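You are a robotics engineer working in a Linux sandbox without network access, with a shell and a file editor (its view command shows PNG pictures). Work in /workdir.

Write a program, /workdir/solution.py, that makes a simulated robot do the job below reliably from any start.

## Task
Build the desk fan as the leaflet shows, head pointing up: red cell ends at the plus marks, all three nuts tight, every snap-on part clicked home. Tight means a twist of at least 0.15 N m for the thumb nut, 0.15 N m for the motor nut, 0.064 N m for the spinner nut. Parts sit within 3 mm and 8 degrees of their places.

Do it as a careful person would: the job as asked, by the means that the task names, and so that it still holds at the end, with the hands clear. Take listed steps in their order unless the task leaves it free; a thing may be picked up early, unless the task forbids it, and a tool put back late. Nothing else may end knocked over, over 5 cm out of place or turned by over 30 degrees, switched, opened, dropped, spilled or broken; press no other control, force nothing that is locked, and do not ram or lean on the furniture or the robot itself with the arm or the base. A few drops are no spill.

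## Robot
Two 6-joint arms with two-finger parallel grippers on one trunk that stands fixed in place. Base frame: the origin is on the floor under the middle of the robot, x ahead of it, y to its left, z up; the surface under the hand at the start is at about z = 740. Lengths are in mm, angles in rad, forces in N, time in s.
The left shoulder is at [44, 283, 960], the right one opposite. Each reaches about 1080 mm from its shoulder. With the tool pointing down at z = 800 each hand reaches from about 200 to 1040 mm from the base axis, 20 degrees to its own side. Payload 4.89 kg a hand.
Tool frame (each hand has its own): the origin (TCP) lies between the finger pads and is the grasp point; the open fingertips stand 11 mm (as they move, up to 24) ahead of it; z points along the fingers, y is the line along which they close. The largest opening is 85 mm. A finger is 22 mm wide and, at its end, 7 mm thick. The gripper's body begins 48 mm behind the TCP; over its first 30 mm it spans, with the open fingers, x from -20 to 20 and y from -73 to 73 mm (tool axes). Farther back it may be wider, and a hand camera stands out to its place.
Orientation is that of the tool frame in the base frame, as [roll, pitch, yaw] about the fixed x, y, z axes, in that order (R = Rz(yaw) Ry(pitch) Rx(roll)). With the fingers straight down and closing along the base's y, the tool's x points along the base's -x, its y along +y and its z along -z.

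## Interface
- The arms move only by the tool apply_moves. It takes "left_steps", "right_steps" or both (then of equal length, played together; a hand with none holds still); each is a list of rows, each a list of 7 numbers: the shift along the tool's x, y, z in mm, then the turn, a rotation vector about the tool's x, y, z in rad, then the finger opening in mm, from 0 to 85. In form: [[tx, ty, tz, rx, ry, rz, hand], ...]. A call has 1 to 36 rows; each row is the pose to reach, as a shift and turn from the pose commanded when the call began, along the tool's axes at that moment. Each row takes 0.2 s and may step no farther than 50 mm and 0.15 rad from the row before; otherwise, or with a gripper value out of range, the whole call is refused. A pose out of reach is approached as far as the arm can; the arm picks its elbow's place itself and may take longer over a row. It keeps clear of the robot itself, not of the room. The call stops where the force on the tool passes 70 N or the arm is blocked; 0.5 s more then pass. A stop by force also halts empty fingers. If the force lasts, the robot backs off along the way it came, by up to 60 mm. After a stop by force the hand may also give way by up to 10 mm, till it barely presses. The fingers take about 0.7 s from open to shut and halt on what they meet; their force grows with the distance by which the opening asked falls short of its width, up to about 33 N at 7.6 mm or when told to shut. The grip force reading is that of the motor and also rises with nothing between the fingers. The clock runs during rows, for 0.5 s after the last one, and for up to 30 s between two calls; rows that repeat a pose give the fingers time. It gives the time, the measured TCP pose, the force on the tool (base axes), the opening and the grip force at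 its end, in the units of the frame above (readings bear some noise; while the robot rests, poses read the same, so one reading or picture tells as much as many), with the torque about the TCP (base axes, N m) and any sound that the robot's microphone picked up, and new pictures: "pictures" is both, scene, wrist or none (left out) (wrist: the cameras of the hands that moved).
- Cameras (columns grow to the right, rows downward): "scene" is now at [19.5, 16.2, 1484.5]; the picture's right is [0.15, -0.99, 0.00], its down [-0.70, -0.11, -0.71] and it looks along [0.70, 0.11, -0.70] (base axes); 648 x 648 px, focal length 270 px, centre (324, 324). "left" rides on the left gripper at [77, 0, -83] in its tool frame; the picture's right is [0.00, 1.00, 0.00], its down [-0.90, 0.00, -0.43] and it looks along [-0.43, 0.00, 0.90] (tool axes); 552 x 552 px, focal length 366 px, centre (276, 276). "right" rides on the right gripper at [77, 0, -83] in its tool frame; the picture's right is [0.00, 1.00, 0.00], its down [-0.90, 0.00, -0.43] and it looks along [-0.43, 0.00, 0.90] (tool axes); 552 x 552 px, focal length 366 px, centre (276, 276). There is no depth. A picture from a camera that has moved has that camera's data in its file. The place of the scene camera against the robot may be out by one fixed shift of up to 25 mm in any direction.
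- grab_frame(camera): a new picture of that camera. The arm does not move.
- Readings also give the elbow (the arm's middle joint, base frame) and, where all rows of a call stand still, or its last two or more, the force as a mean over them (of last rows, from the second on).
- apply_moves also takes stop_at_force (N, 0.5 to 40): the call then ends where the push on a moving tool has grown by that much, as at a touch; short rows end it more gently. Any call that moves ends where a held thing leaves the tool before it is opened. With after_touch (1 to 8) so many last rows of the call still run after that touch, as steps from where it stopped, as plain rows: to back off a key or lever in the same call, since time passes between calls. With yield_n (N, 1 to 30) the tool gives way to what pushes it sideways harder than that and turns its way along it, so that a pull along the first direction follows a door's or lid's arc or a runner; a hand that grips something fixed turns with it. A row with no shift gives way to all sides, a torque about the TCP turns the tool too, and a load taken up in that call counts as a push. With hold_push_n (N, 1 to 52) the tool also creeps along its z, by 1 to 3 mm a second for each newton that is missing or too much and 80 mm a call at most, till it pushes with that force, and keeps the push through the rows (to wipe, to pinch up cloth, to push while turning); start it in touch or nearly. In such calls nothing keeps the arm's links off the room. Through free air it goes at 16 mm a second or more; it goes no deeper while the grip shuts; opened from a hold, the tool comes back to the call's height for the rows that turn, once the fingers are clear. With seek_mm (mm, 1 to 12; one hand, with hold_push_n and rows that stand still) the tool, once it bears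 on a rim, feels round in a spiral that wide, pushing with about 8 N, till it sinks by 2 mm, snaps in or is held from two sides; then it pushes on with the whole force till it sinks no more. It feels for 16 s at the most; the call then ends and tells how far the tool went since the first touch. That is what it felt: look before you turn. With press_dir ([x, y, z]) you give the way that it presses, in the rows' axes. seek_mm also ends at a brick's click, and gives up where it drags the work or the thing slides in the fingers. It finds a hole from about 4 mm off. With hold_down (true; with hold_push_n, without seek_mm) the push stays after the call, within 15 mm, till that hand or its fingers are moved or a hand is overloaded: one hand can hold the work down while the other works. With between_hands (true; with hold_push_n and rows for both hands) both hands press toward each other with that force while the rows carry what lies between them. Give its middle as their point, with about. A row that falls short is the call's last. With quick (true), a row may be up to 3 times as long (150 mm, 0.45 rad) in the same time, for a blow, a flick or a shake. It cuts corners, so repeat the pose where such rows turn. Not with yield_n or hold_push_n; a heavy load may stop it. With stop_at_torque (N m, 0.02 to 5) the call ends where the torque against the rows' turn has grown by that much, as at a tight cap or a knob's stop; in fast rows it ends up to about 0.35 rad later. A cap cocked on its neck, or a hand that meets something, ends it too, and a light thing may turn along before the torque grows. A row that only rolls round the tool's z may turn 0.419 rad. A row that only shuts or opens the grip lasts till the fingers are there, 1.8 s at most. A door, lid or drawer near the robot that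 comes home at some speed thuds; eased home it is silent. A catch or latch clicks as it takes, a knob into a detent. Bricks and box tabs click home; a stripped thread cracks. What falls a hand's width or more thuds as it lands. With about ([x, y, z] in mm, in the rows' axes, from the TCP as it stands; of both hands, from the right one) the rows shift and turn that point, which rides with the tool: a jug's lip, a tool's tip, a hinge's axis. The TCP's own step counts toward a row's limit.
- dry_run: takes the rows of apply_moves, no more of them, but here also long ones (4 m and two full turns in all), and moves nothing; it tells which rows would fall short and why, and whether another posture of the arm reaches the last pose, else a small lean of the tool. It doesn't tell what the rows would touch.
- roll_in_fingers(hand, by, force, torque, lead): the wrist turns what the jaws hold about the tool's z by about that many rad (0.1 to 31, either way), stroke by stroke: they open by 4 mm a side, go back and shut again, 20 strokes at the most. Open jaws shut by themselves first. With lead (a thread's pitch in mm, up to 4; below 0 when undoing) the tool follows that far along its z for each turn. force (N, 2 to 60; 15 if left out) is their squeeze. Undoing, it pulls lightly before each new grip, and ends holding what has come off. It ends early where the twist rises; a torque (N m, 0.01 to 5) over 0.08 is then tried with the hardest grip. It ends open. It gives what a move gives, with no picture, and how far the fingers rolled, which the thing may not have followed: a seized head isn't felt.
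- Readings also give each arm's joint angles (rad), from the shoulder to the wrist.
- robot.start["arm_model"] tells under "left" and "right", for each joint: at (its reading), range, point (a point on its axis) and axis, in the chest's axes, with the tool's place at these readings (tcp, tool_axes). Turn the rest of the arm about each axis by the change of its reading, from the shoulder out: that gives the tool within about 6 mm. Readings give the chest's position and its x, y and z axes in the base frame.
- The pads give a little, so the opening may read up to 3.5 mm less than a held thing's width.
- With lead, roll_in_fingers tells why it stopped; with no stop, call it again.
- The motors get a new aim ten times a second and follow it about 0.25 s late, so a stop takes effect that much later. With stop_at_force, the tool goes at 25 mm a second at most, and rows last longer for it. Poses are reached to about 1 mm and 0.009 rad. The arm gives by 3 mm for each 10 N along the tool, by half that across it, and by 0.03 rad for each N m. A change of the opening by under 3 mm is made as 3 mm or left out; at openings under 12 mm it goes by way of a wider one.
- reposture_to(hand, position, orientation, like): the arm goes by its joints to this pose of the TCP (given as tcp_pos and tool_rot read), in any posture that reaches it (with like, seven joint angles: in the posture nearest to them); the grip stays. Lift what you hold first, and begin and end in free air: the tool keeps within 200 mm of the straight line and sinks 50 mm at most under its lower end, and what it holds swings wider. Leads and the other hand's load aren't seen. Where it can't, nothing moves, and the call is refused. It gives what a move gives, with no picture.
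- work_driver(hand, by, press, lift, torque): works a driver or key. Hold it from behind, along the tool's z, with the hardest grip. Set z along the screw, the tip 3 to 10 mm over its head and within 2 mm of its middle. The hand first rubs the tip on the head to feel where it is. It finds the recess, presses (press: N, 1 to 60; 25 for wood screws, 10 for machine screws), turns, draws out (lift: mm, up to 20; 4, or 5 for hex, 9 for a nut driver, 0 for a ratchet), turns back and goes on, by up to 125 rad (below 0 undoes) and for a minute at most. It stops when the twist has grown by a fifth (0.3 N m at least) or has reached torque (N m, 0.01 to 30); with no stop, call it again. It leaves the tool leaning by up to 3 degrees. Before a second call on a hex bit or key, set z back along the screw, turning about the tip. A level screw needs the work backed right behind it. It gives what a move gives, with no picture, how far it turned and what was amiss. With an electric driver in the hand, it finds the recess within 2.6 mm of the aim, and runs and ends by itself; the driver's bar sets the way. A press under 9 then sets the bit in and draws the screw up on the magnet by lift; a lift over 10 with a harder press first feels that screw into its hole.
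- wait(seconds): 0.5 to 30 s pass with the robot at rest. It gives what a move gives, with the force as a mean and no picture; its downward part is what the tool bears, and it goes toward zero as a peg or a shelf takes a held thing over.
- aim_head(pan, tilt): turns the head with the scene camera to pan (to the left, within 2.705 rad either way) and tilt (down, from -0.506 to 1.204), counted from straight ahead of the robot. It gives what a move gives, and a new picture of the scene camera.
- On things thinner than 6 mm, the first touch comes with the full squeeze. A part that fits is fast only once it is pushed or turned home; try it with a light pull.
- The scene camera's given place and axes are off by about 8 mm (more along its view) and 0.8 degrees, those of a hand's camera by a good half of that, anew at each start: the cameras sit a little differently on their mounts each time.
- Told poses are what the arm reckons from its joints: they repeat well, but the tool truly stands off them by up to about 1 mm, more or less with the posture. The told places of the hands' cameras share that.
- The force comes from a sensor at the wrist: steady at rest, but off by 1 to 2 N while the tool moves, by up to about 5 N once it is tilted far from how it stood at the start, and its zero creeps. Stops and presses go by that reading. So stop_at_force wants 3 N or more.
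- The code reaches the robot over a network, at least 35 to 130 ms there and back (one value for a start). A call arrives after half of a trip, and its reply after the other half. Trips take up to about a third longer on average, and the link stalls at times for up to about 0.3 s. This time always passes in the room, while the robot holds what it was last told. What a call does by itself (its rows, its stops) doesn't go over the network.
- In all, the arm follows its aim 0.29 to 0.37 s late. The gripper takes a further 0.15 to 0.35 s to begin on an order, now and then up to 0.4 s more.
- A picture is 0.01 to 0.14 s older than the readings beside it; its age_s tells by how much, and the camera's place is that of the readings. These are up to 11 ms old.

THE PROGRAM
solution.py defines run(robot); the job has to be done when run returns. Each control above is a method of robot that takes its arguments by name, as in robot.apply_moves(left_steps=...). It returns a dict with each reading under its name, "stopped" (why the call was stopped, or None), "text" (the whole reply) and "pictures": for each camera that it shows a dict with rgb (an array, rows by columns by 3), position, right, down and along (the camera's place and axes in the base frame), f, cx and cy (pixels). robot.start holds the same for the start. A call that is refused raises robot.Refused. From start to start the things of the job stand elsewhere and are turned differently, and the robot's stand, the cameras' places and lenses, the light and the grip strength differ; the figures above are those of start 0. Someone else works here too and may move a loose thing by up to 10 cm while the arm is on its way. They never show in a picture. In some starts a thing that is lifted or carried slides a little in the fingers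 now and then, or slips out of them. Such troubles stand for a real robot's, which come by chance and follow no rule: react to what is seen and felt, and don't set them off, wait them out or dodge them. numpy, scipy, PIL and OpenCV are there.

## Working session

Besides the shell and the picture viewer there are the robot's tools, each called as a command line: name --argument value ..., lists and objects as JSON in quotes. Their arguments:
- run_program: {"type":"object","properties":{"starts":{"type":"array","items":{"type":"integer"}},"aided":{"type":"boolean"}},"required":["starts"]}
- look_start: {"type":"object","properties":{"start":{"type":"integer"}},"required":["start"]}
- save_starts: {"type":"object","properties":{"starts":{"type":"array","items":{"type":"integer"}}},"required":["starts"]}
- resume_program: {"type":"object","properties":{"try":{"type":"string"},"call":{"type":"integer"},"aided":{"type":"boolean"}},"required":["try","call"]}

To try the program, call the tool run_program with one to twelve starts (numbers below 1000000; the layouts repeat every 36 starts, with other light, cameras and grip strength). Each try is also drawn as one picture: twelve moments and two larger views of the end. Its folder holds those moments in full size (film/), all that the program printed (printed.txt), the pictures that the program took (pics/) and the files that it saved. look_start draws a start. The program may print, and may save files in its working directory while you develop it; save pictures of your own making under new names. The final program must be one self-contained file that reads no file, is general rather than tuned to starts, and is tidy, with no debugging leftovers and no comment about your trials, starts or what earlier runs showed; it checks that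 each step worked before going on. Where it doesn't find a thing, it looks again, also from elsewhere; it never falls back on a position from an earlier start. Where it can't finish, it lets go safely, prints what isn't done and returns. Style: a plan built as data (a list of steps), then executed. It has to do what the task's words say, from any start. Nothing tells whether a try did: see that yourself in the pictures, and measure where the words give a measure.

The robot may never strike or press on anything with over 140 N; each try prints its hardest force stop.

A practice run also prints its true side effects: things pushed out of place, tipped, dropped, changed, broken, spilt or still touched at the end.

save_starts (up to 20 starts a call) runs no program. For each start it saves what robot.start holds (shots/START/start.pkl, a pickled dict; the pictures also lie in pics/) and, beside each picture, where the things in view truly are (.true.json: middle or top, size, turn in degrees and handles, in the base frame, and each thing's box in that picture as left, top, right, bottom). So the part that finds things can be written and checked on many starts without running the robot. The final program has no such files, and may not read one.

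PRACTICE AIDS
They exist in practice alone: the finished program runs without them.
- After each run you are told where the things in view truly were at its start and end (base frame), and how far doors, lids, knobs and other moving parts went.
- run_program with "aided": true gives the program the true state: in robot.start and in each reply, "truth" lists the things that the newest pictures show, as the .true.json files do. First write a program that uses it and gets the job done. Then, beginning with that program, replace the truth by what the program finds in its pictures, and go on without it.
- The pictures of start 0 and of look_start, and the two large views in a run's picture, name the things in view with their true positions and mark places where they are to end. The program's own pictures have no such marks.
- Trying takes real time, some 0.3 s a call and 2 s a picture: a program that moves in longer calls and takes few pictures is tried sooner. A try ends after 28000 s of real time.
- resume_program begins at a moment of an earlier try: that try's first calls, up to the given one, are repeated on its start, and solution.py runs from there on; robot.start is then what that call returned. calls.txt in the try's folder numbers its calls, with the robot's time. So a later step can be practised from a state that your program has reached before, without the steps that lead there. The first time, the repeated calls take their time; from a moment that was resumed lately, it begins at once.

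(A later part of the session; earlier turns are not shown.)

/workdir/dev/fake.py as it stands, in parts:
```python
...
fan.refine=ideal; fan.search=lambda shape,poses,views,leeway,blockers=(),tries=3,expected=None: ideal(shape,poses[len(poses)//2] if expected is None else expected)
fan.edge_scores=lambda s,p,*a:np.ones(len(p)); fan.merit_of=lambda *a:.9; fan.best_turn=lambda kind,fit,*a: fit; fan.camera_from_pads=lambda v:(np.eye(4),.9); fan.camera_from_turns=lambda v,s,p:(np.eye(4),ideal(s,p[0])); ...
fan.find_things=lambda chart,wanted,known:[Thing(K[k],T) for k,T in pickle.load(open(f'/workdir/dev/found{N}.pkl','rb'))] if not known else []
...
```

```bash
cd /workdir && sed -i 's/fan.traced=lambda s,p,v:s/fan.traced=lambda s,p,v,b:s/' dev/fake.py && cd dev && python3 fake.py 1 7 2>&1 | tail -12; cd .. && cat dev/fan.py dev/drop.py > solution.py && python3 -c "import solution" && ls dev/resume.txt
```

```text
  [399] presser right (659.2,31.9,889.7 y-94.9 t150.2) 57.33
  [407] ! heard: snap
  [408] ! heard: snap
  [700] presser left (580.5,128.5,901.8 y175.1 t150.2) 52.10
  [701] presser right (752.5,115.3,903.1 y-154.9 t170.3) 52.10
  [702] presser left (580.5,128.5,901.8 y175.1 t150.2) 52.10
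  [703] presser right (752.5,115.3,903.1 y-154.9 t170.3) 52.10
  [711] ! heard: snap
  [712] ! heard: snap
  [747] ! heard: snap
The fan is built.
t 1340 calls 757 pics 184 cpu 94
ls: cannot access 'dev/resume.txt': No such file or directory
```

run_program --starts '[0,2,3,4,5,18,17,11,6,1,7,19]' --aided true

```text
start 0: the program ran to its end; ended at 1043 s after 512 calls; force stops 0; side effects: none; picture: runs/015_start0/film.png
truly, at the start (base frame, mm): round fan base middle [743.0, 121.0, 772.0], turned -91.0 degrees; steel ballast middle [926.0, 307.0, 750.0], turned 124.0 degrees; long cell middle [657.0, 509.0, 757.0], turned 2.0 degrees; long cell middle [652.0, 613.0, 749.0], turned -40.0 degrees; fan yoke middle [808.0, 351.0, 781.0], turned -79.0 degrees; motor guard middle [677.0, -65.0, 769.0], turned -89.0 degrees; large motor middle [869.0, 60.0, 774.0], turned 137.0 degrees; large rotor middle [854.0, 553.0, 751.0], turned -25.0 degrees; domed guard middle [877.0, -301.0, 759.0], turned 43.0 degrees; speed board middle [986.0, 386.0, 755.0], turned -32.0 degrees; base deck middle [674.0, 321.0, 750.0], turned -86.0 degrees; speed knob middle [894.0, 241.0, 747.0], turned 141.0 degrees; thumb nut middle [581.0, 141.0, 748.0], turned -31.0 degrees; pivot cap middle [932.0, 183.0, 748.0], turned -165.0 degrees; pivot cap middle [881.0, 146.0, 748.0], turned 66.0 degrees; motor nut middle [910.0, -67.0, 749.0], turned -150.0 degrees
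truly, at the end (base frame, mm): motor guard middle [777.0, -78.0, 769.0], turned -109.0 degrees; domed guard middle [752.0, 94.0, 786.0], turned 88.0 degrees; motor nut middle [844.0, 13.0, 749.0], turned -125.0 degrees; spinner nut middle [654.0, 8.0, 748.0], turned 57.0 degrees

start 2: the program ran to its end; ended at 1106 s after 542 calls; force stops 0; side effects: none; picture: runs/015_start2/film.png
truly, at the start (base frame, mm): round fan base middle [708.0, -30.0, 772.0], turned -91.0 degrees; steel ballast middle [810.0, 146.0, 750.0], turned -106.0 degrees; long cell middle [599.0, 456.0, 749.0], turned -178.0 degrees; long cell middle [737.0, 435.0, 749.0], turned 25.0 degrees; fan yoke middle [748.0, 209.0, 781.0], turned -85.0 degrees; motor guard middle [673.0, -222.0, 769.0], turned -88.0 degrees; large motor middle [807.0, -183.0, 774.0], turned -143.0 degrees; large rotor middle [919.0, 409.0, 751.0], turned 86.0 degrees; domed guard middle [803.0, -501.0, 759.0], turned 69.0 degrees; speed board middle [883.0, -34.0, 755.0], turned -41.0 degrees; base deck middle [631.0, 169.0, 750.0], turned 87.0 degrees; speed knob middle [877.0, 247.0, 747.0], turned 19.0 degrees; thumb nut middle [583.0, 51.0, 748.0], turned -45.0 degrees; pivot cap middle [901.0, 144.0, 748.0], turned 23.0 degrees; pivot cap middle [930.0, 84.0, 748.0], turned -25.0 degrees; motor nut middle [888.0, -267.0, 749.0], turned -156.0 degrees
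truly, at the end (base frame, mm): round fan base middle [710.0, -30.0, 772.0], turned -91.0 degrees; steel ballast middle [751.0, -30.0, 756.0], turned -92.0 degrees; long cell middle [708.0, -3.0, 762.0], turned 140.0 degrees; long cell middle [612.0, 254.0, 749.0], turned -3.0 degrees; fan yoke middle [753.0, 177.0, 781.0], turned -82.0 degrees; motor guard middle [685.0, -93.0, 800.0], turned -96.0 degrees; large motor middle [738.0, -66.0, 768.0], turned -146.0 degrees; large rotor middle [713.0, 32.0, 785.0], turned 45.0 degrees; domed guard middle [794.0, -329.0, 759.0], turned 95.0 degrees; speed board middle [902.0, -68.0, 755.0], turned 128.0 degrees; base deck middle [669.0, 68.0, 780.0], turned 62.0 degrees; thumb nut middle [667.0, 0.0, 763.0], turned -42.0 degrees; pivot cap middle [939.0, 141.0, 748.0], turned -142.0 degrees; pivot cap middle [787.0, 81.0, 748.0], turned -72.0 degrees; motor nut middle [843.0, -205.0, 749.0], turned -161.0 degrees; spinner nut middle [649.0, -406.0, 748.0], turned -42.0 degrees

start 3: the program ran to its end; ended at 1079 s after 527 calls; force stops 0; side effects: df yoke on the floor; picture: runs/015_start3/film.png
truly, at the start (base frame, mm): round fan base middle [723.0, 22.0, 772.0], turned -96.0 degrees; steel ballast middle [585.0, 93.0, 750.0], turned -92.0 degrees; long cell middle [612.0, 552.0, 749.0], turned 144.0 degrees; long cell middle [693.0, 486.0, 749.0], turned -98.0 degrees; fan yoke middle [777.0, 219.0, 781.0], turned -88.0 degrees; motor guard middle [668.0, -173.0, 769.0], turned -90.0 degrees; large motor middle [846.0, 103.0, 774.0], turned 22.0 degrees; large rotor middle [829.0, 448.0, 751.0], turned -87.0 degrees; domed guard middle [853.0, -406.0, 759.0], turned -101.0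 degrees; speed board middle [932.0, 25.0, 755.0], turned -66.0 degrees; base deck middle [648.0, 216.0, 750.0], turned -86.0 degrees; speed knob middle [941.0, 297.0, 747.0], turned -5.0 degrees; thumb nut middle [598.0, -38.0, 748.0], turned -137.0 degrees; pivot cap middle [876.0, 205.0, 748.0], turned 56.0 degrees; pivot cap middle [866.0, -229.0, 748.0], turned -153.0 degrees; motor nut middle [834.0, -118.0, 749.0], turned -6.0 degrees
truly, at the end (base frame, mm): round fan base middle [723.0, 22.0, 772.0], turned -96.0 degrees; steel ballast middle [765.0, 17.0, 756.0], turned -93.0 degrees; long cell middle [747.0, 170.0, 749.0], turned 107.0 degrees; long cell middle [704.0, 53.0, 762.0], turned 163.0 degrees; fan yoke middle [344.0, 91.0, 19.0], turned -25.0 degrees; motor guard middle [664.0, -119.0, 773.0], turned -58.0 degrees; large motor middle [757.0, 65.0, 774.0], turned -30.0 degrees; large rotor middle [814.0, 385.0, 751.0], turned -85.0 degrees; domed guard middle [762.0, -178.0, 759.0], turned -56.0 degrees; speed board middle [774.0, 42.0, 756.0], turned -117.0 degrees; base deck middle [652.0, 195.0, 750.0], turned -89.0 degrees; speed knob middle [920.0, 288.0, 747.0], turned -14.0 degrees; thumb nut middle [597.0, -39.0, 748.0], turned -138.0 degrees; pivot cap middle [716.0, -34.0, 759.0], turned 83.0 degrees; pivot cap middle [728.0, -15.0, 754.0], turned -82.0 degrees; motor nut middle [834.0, -70.0, 749.0], turned -7.0 degrees

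start 4: the program ran to its end; ended at 1069 s after 493 calls; force stops 0; side effects: df nut on the floor; picture: runs/015_start4/film.png
truly, at the start (base frame, mm): round fan base middle [591.0, 130.0, 772.0], turned -93.0 degrees; steel ballast middle [474.0, 156.0, 750.0], turned 11.0 degrees; long cell middle [452.0, 423.0, 749.0], turned 139.0 degrees; long cell middle [597.0, 578.0, 749.0], turned 99.0 degrees; fan yoke middle [756.0, 434.0, 781.0], turned 179.0 degrees; motor guard middle [570.0, -73.0, 769.0], turned -89.0 degrees; large motor middle [732.0, 155.0, 774.0], turned -16.0 degrees; large rotor middle [806.0, 569.0, 751.0], turned 106.0 degrees; domed guard middle [689.0, -241.0, 759.0], turned -94.0 degrees; speed board middle [616.0, 503.0, 755.0], turned -94.0 degrees; base deck middle [547.0, 299.0, 750.0], turned -89.0 degrees; speed knob middle [786.0, 191.0, 747.0], turned -102.0 degrees; thumb nut middle [472.0, 96.0, 748.0], turned -33.0 degrees; pivot cap middle [802.0, -9.0, 748.0], turned -46.0 degrees; pivot cap middle [752.0, 91.0, 748.0], turned 66.0 degrees; motor nut middle [730.0, -39.0, 749.0], turned -94.0 degrees
truly, at the end (base frame, mm): motor guard middle [569.0, -68.0, 769.0], turned -89.0 degrees; domed guard middle [607.0, 108.0, 787.0], turned -91.0 degrees; spinner nut middle [566.0, -36.0, 757.0], turned 93.0 degrees
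drop deck: the fingers did not close on the deck.
Trouble: the left arm was stopped: stopped in row 3 (left hand): the held thing left the tool; the commanded pose is now the measured one.

start 5: the program ran to its end; ended at 1156 s after 545 calls; force stops 0; side effects: none; picture: runs/015_start5/film.png
truly, at the start (base frame, mm): round fan base middle [747.0, 137.0, 772.0], turned -87.0 degrees; steel ballast middle [611.0, 204.0, 750.0], turned -24.0 degrees; long cell middle [641.0, 579.0, 749.0], turned 118.0 degrees; long cell middle [576.0, 466.0, 749.0], turned 91.0 degrees; fan yoke middle [772.0, 329.0, 781.0], turned -68.0 degrees; motor guard middle [682.0, -61.0, 769.0], turned -87.0 degrees; large motor middle [836.0, -140.0, 774.0], turned 57.0 degrees; large rotor middle [809.0, 510.0, 751.0], turned -91.0 degrees; domed guard middle [768.0, -295.0, 759.0], turned -73.0 degrees; speed board middle [968.0, 351.0, 755.0], turned 12.0 degrees; base deck middle [599.0, 325.0, 750.0], turned 75.0 degrees; speed knob middle [861.0, 193.0, 747.0], turned -161.0 degrees; thumb nut middle [583.0, 94.0, 748.0], turned 36.0 degrees; pivot cap middle [914.0, 270.0, 748.0], turned -126.0 degrees; pivot cap middle [934.0, -38.0, 748.0], turned -171.0 degrees; motor nut middle [869.0, -32.0, 749.0], turned 155.0 degrees
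truly, at the end (base frame, mm): round fan base middle [748.0, 135.0, 772.0], turned -87.0 degrees; fan yoke middle [772.0, 329.0, 781.0], turned -68.0 degrees; large rotor middle [709.0, 262.0, 756.0], turned -128.0 degrees; domed guard middle [765.0, -99.0, 759.0], turned -63.0 degrees; base deck middle [747.0, 135.0, 778.0], turned -88.0 degrees; pivot cap middle [835.0, 209.0, 748.0], turned 111.0 degrees; motor nut middle [748.0, 131.0, 794.0], turned 154.0 degrees; guard rivet middle [655.0, 224.0, 746.0], turned 58.0 degrees; cell holder middle [642.0, 480.0, 750.0], turned -87.0 degrees
The cell has slid in the fingers.
speed board: the fingers did not close on the speed board.
speed board: the speed board is no longer where it was.

start 18: the program ran to its end; ended at 1101 s after 522 calls; force stops 0; side effects: none; picture: runs/015_start18/film.png
truly, at the start (base frame, mm): round fan base middle [790.0, 70.0, 772.0], turned -90.0 degrees; steel ballast middle [628.0, 114.0, 750.0], turned -89.0 degrees; long cell middle [632.0, 388.0, 754.0], turned 161.0 degrees; long cell middle [631.0, 457.0, 749.0], turned 91.0 degrees; fan yoke middle [925.0, 214.0, 781.0], turned -81.0 degrees; motor guard middle [722.0, -120.0, 769.0], turned -86.0 degrees; large motor middle [1032.0, -133.0, 774.0], turned -108.0 degrees; large rotor middle [878.0, 567.0, 751.0], turned 106.0 degrees; domed guard middle [845.0, -348.0, 759.0], turned 74.0 degrees; speed board middle [961.0, 439.0, 755.0], turned 5.0 degrees; base deck middle [719.0, 260.0, 750.0], turned -84.0 degrees; speed knob middle [990.0, 253.0, 747.0], turned 10.0 degrees; thumb nut middle [672.0, 34.0, 748.0], turned -149.0 degrees; pivot cap middle [901.0, 406.0, 748.0], turned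 -74.0 degrees; pivot cap middle [965.0, 78.0, 748.0], turned -166.0 degrees; motor nut middle [936.0, -30.0, 749.0], turned 105.0 degrees
truly, at the end (base frame, mm): fan yoke middle [925.0, 214.0, 781.0], turned -81.0 degrees; large motor middle [801.0, -37.0, 752.0], turned 166.0 degrees; large rotor middle [819.0, 339.0, 751.0], turned 93.0 degrees; domed guard middle [852.0, -345.0, 759.0], turned 70.0 degrees; hub plug middle [922.0, -108.0, 748.0], turned 179.0 degrees; cell holder middle [691.0, 431.0, 750.0], turned -89.0 degrees
second cell: the cell slipped out of the fingers.

start 17: the program ran to its end; ended at 1269 s after 589 calls; force stops 0; side effects: df spinner on the floor; picture: runs/015_start17/film.png
truly, at the start (base frame, mm): round fan base middle [760.0, 125.0, 772.0], turned -97.0 degrees; steel ballast middle [628.0, 193.0, 750.0], turned -73.0 degrees; long cell middle [626.0, 401.0, 749.0], turned -30.0 degrees; long cell middle [613.0, 563.0, 749.0], turned -48.0 degrees; fan yoke middle [836.0, 359.0, 781.0], turned -92.0 degrees; motor guard middle [704.0, -94.0, 769.0], turned -86.0 degrees; large motor middle [907.0, 79.0, 774.0], turned -134.0 degrees; large rotor middle [1001.0, 572.0, 751.0], turned -23.0 degrees; domed guard middle [799.0, -310.0, 759.0], turned 179.0 degrees; speed board middle [949.0, 339.0, 755.0], turned 1.0 degrees; base deck middle [690.0, 312.0, 750.0], turned -90.0 degrees; speed knob middle [1089.0, 332.0, 747.0], turned -4.0 degrees; thumb nut middle [619.0, 49.0, 748.0], turned 109.0 degrees; pivot cap middle [888.0, 187.0, 748.0], turned -37.0 degrees; pivot cap middle [964.0, 115.0, 748.0], turned -29.0 degrees; motor nut middle [870.0, 4.0, 749.0], turned -93.0 degrees
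truly, at the end (base frame, mm): round fan base middle [761.0, 127.0, 772.0], turned -97.0 degrees; fan yoke middle [762.0, 127.0, 823.0], turned 85.0 degrees; motor guard middle [612.0, 14.0, 769.0], turned -66.0 degrees; large rotor middle [827.0, 257.0, 751.0], turned -45.0 degrees; base deck middle [761.0, 127.0, 776.0], turned -97.0 degrees; speed knob middle [719.0, 132.0, 781.0], turned -98.0 degrees; thumb nut middle [724.0, 105.0, 781.0], turned 99.0 degrees; pivot cap middle [835.0, 152.0, 761.0], turned -24.0 degrees; pivot cap middle [963.0, 185.0, 748.0], turned -40.0 degrees; spinner nut middle [396.0, 2.0, 8.0], turned 168.0 degrees; guard rivet middle [646.0, 304.0, 746.0], turned -3.0 degrees; cell holder middle [715.0, 488.0, 750.0], turned -77.0 degrees
drop pivot cap: the pivot cap is no longer where it was.

start 11: the program ran to its end; ended at 1262 s after 594 calls; force stops 0; side effects: none; picture: runs/015_start11/film.png
truly, at the start (base frame, mm): round fan base middle [697.0, 85.0, 772.0], turned -90.0 degrees; steel ballast middle [560.0, 118.0, 750.0], turned 2.0 degrees; long cell middle [629.0, 591.0, 749.0], turned -135.0 degrees; long cell middle [542.0, 530.0, 749.0], turned 58.0 degrees; fan yoke middle [735.0, 271.0, 781.0], turned -96.0 degrees; motor guard middle [597.0, -110.0, 769.0], turned -10.0 degrees; large motor middle [816.0, 133.0, 774.0], turned -146.0 degrees; large rotor middle [876.0, 541.0, 751.0], turned 19.0 degrees; domed guard middle [712.0, -359.0, 759.0], turned 172.0 degrees; speed board middle [861.0, 298.0, 755.0], turned 89.0 degrees; base deck middle [583.0, 260.0, 750.0], turned 68.0 degrees; speed knob middle [810.0, 194.0, 747.0], turned -153.0 degrees; thumb nut middle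 [544.0, 55.0, 748.0], turned 174.0 degrees; pivot cap middle [934.0, 412.0, 748.0], turned -45.0 degrees; pivot cap middle [832.0, -54.0, 748.0], turned -162.0 degrees; motor nut middle [799.0, -145.0, 749.0], turned 7.0 degrees
truly, at the end (base frame, mm): round fan base middle [699.0, 85.0, 772.0], turned -90.0 degrees; fan yoke middle [700.0, 86.0, 823.0], turned 90.0 degrees; motor guard middle [529.0, -50.0, 769.0], turned -8.0 degrees; large rotor middle [757.0, 237.0, 751.0], turned 6.0 degrees; domed guard middle [705.0, -349.0, 759.0], turned 178.0 degrees; base deck middle [699.0, 85.0, 776.0], turned -91.0 degrees; thumb nut middle [738.0, 112.0, 781.0], turned 3.0 degrees; pivot cap middle [886.0, 343.0, 748.0], turned -59.0 degrees; motor nut middle [692.0, -104.0, 749.0], turned 28.0 degrees; spinner nut middle [552.0, -220.0, 748.0], turned 150.0 degrees; guard rivet middle [889.0, 161.0, 746.0], turned 10.0 degrees; hub plug middle [616.0, 89.0, 758.0], turned 60.0 degrees; cell holder middle [592.0, 430.0, 750.0], turned -87.0 degrees
The cell has slid in the fingers.
deck: the deck slipped out of the fingers.
The deck has slid in the fingers.

start 6: the program ran to its end; ended at 1391 s after 635 calls; force stops 0; side effects: none; picture: runs/015_start6/film.png
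truly, at the start (base frame, mm): round fan base middle [770.0, 130.0, 772.0], turned -96.0 degrees; steel ballast middle [629.0, 198.0, 750.0], turned -74.0 degrees; long cell middle [784.0, 394.0, 749.0], turned -154.0 degrees; long cell middle [607.0, 561.0, 749.0], turned 69.0 degrees; fan yoke middle [846.0, 327.0, 781.0], turned -94.0 degrees; motor guard middle [756.0, -76.0, 769.0], turned -89.0 degrees; large motor middle [896.0, 16.0, 774.0], turned -101.0 degrees; large rotor middle [883.0, 582.0, 751.0], turned -34.0 degrees; domed guard middle [773.0, -323.0, 759.0], turned 139.0 degrees; speed board middle [1001.0, 429.0, 755.0], turned 14.0 degrees; base deck middle [726.0, 311.0, 750.0], turned -94.0 degrees; speed knob middle [993.0, 175.0, 747.0], turned 116.0 degrees; thumb nut middle [646.0, 73.0, 748.0], turned 127.0 degrees; pivot cap middle [980.0, 364.0, 748.0], turned 71.0 degrees; pivot cap middle [946.0, 305.0, 748.0], turned -86.0 degrees; motor nut middle [968.0, -53.0, 749.0], turned 83.0 degrees
truly, at the end (base frame, mm): round fan base middle [772.0, 130.0, 772.0], turned -98.0 degrees; fan yoke middle [772.0, 131.0, 823.0], turned 82.0 degrees; motor guard middle [772.0, 131.0, 845.0], turned -98.0 degrees; large motor middle [1034.0, 25.0, 756.0], turned 173.0 degrees; large rotor middle [814.0, 293.0, 751.0], turned -53.0 degrees; domed guard middle [902.0, -75.0, 759.0], turned -58.0 degrees; base deck middle [772.0, 130.0, 776.0], turned -98.0 degrees; speed knob middle [729.0, 136.0, 781.0], turned -98.0 degrees; leaflet middle [1146.0, 232.0, 873.0], turned -88.0 degrees

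start 1: the program ran to its end; ended at 1439 s after 650 calls; force stops 0; side effects: none; picture: runs/015_start1/film.png
truly, at the start (base frame, mm): round fan base middle [639.0, 186.0, 772.0], turned -85.0 degrees; steel ballast middle [501.0, 255.0, 750.0], turned 112.0 degrees; long cell middle [593.0, 697.0, 749.0], turned 115.0 degrees; long cell middle [552.0, 613.0, 749.0], turned 0.0 degrees; fan yoke middle [738.0, 446.0, 781.0], turned 50.0 degrees; motor guard middle [575.0, -11.0, 769.0], turned -96.0 degrees; large motor middle [648.0, -167.0, 774.0], turned 69.0 degrees; large rotor middle [855.0, 638.0, 751.0], turned -83.0 degrees; domed guard middle [822.0, -160.0, 759.0], turned 7.0 degrees; speed board middle [816.0, 311.0, 755.0], turned 60.0 degrees; base deck middle [536.0, 380.0, 750.0], turned -87.0 degrees; thumb nut middle [507.0, 155.0, 748.0], turned 57.0 degrees; pivot cap middle [811.0, 195.0, 748.0], turned -97.0 degrees; pivot cap middle [786.0, 147.0, 748.0], turned -121.0 degrees; motor nut middle [722.0, -21.0, 749.0], turned -91.0 degrees; spinner nut middle [574.0, -215.0, 748.0], turned 88.0 degrees
truly, at the end (base frame, mm): round fan base middle [641.0, 185.0, 772.0], turned -86.0 degrees; fan yoke middle [641.0, 185.0, 823.0], turned -87.0 degrees; large motor middle [646.0, -166.0, 774.0], turned 64.0 degrees; large rotor middle [622.0, 405.0, 751.0], turned 105.0 degrees; domed guard middle [786.0, -102.0, 759.0], turned 14.0 degrees; base deck middle [641.0, 185.0, 776.0], turned -86.0 degrees; speed knob middle [598.0, 182.0, 781.0], turned -85.0 degrees; motor nut middle [744.0, 159.0, 749.0], turned 121.0 degrees; cell holder middle [542.0, 530.0, 750.0], turned -87.0 degrees; leaflet middle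 [980.0, 290.0, 873.0], turned -87.0 degrees
second cell: the cell slipped out of the fingers.

start 7: the program ran to its end; ended at 1510 s after 644 calls; force stops 0; side effects: none; picture: runs/015_start7/film.png
truly, at the start (base frame, mm): round fan base middle [667.0, 121.0, 772.0], turned -95.0 degrees; steel ballast middle [481.0, 207.0, 750.0], turned 175.0 degrees; long cell middle [548.0, 631.0, 749.0], turned -168.0 degrees; long cell middle [468.0, 436.0, 749.0], turned -179.0 degrees; fan yoke middle [695.0, 325.0, 781.0], turned -86.0 degrees; motor guard middle [563.0, -77.0, 769.0], turned -90.0 degrees; large motor middle [735.0, -66.0, 774.0], turned -10.0 degrees; large rotor middle [686.0, 574.0, 751.0], turned 160.0 degrees; domed guard middle [747.0, -311.0, 759.0], turned -32.0 degrees; speed board middle [803.0, 223.0, 755.0], turned 114.0 degrees; base deck middle [563.0, 328.0, 750.0], turned -79.0 degrees; speed knob middle [815.0, 79.0, 747.0], turned 45.0 degrees; thumb nut middle [522.0, 61.0, 748.0], turned 28.0 degrees; pivot cap middle [683.0, -54.0, 748.0], turned -10.0 degrees; pivot cap middle [779.0, 133.0, 748.0], turned 55.0 degrees; motor nut middle [781.0, -146.0, 749.0], turned -48.0 degrees
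truly, at the end (base frame, mm): large rotor middle [685.0, 574.0, 751.0], turned 154.0 degrees; domed guard middle [712.0, -64.0, 762.0], turned 97.0 degrees; motor nut middle [763.0, -82.0, 749.0], turned -53.0 degrees; cell holder middle [542.0, 480.0, 750.0], turned -87.0 degrees
The cell has slid in the fingers.
drop push pin: the fingers did not close on the push pin.

start 19: the program ran to its end; ended at 1637 s after 745 calls; force stops 0; side effects: none; picture: runs/015_start19/film.png
truly, at the start (base frame, mm): round fan base middle [822.0, -11.0, 772.0], turned -89.0 degrees; steel ballast middle [619.0, 16.0, 750.0], turned 23.0 degrees; long cell middle [717.0, 394.0, 757.0], turned 4.0 degrees; long cell middle [630.0, 360.0, 749.0], turned -122.0 degrees; fan yoke middle [883.0, 196.0, 781.0], turned -87.0 degrees; motor guard middle [686.0, -229.0, 769.0], turned 0.0 degrees; large motor middle [839.0, -168.0, 774.0], turned 155.0 degrees; large rotor middle [956.0, 413.0, 751.0], turned 4.0 degrees; domed guard middle [974.0, -388.0, 759.0], turned -47.0 degrees; speed board middle [1000.0, 296.0, 755.0], turned 137.0 degrees; base deck middle [751.0, 190.0, 750.0], turned -71.0 degrees; speed knob middle [951.0, 42.0, 747.0], turned -171.0 degrees; thumb nut middle [694.0, 38.0, 748.0], turned -92.0 degrees; pivot cap middle [852.0, -223.0, 748.0], turned 55.0 degrees; pivot cap middle [1009.0, 185.0, 748.0], turned -77.0 degrees; motor nut middle [970.0, -196.0, 749.0], turned 121.0 degrees
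truly, at the end (base frame, mm): round fan base middle [824.0, -12.0, 772.0], turned -84.0 degrees; fan yoke middle [823.0, -12.0, 823.0], turned -86.0 degrees; motor guard middle [823.0, -11.0, 845.0], turned 94.0 degrees; large motor middle [823.0, -11.0, 853.0], turned 94.0 degrees; large rotor middle [824.0, -8.0, 864.0], turned -3.0 degrees; domed guard middle [949.0, -283.0, 759.0], turned 139.0 degrees; base deck middle [824.0, -12.0, 776.0], turned -85.0 degrees; speed knob middle [781.0, -16.0, 781.0], turned -84.0 degrees; pivot cap middle [817.0, 74.0, 864.0], turned 94.0 degrees; motor nut middle [823.0, -11.0, 843.0], turned 111.0 degrees; guard rivet middle [862.0, 78.0, 751.0], turned -113.0 degrees; hub plug middle [874.0, -25.0, 864.0], turned -91.0 degrees; leaflet middle [1153.0, -1.0, 873.0], turned -89.0 degrees
```

```bash
cd /workdir && wc -l src/*.py && ls runs | tail -30 && cat dev/build.sh
```

```text
   263 src/a_geom.py
   229 src/b_shapes.py
   285 src/c_fit.py
   222 src/d_arm.py
   141 src/e_kinds.py
   197 src/f_find.py
   215 src/g_room.py
   536 src/h_job.py
    74 src/i_plan.py
  2162 total
013_start2
013_start4
013_start5
013_start6
013_start7
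013_start8
014_start1
014_start10
014_start11
014_start12
014_start13
014_start14
014_start15
014_start16
014_start17
014_start18
014_start8
014_start9
015_start0
015_start1
015_start11
015_start17
015_start18
015_start19
015_start2
015_start3
015_start4
015_start5
015_start6
015_start7
#!/bin/bash
# build.sh: dev build (with hooks); build.sh final: the clean file
cd /workdir; cat src/[a-z]_*.py dev/hooks.py > dev/fan.py
if [ "$1" = final ]; then cat src/[a-z]_*.py | grep -v '# DEV$' > solution.py; else cp dev/fan.py solution.py; fi
```

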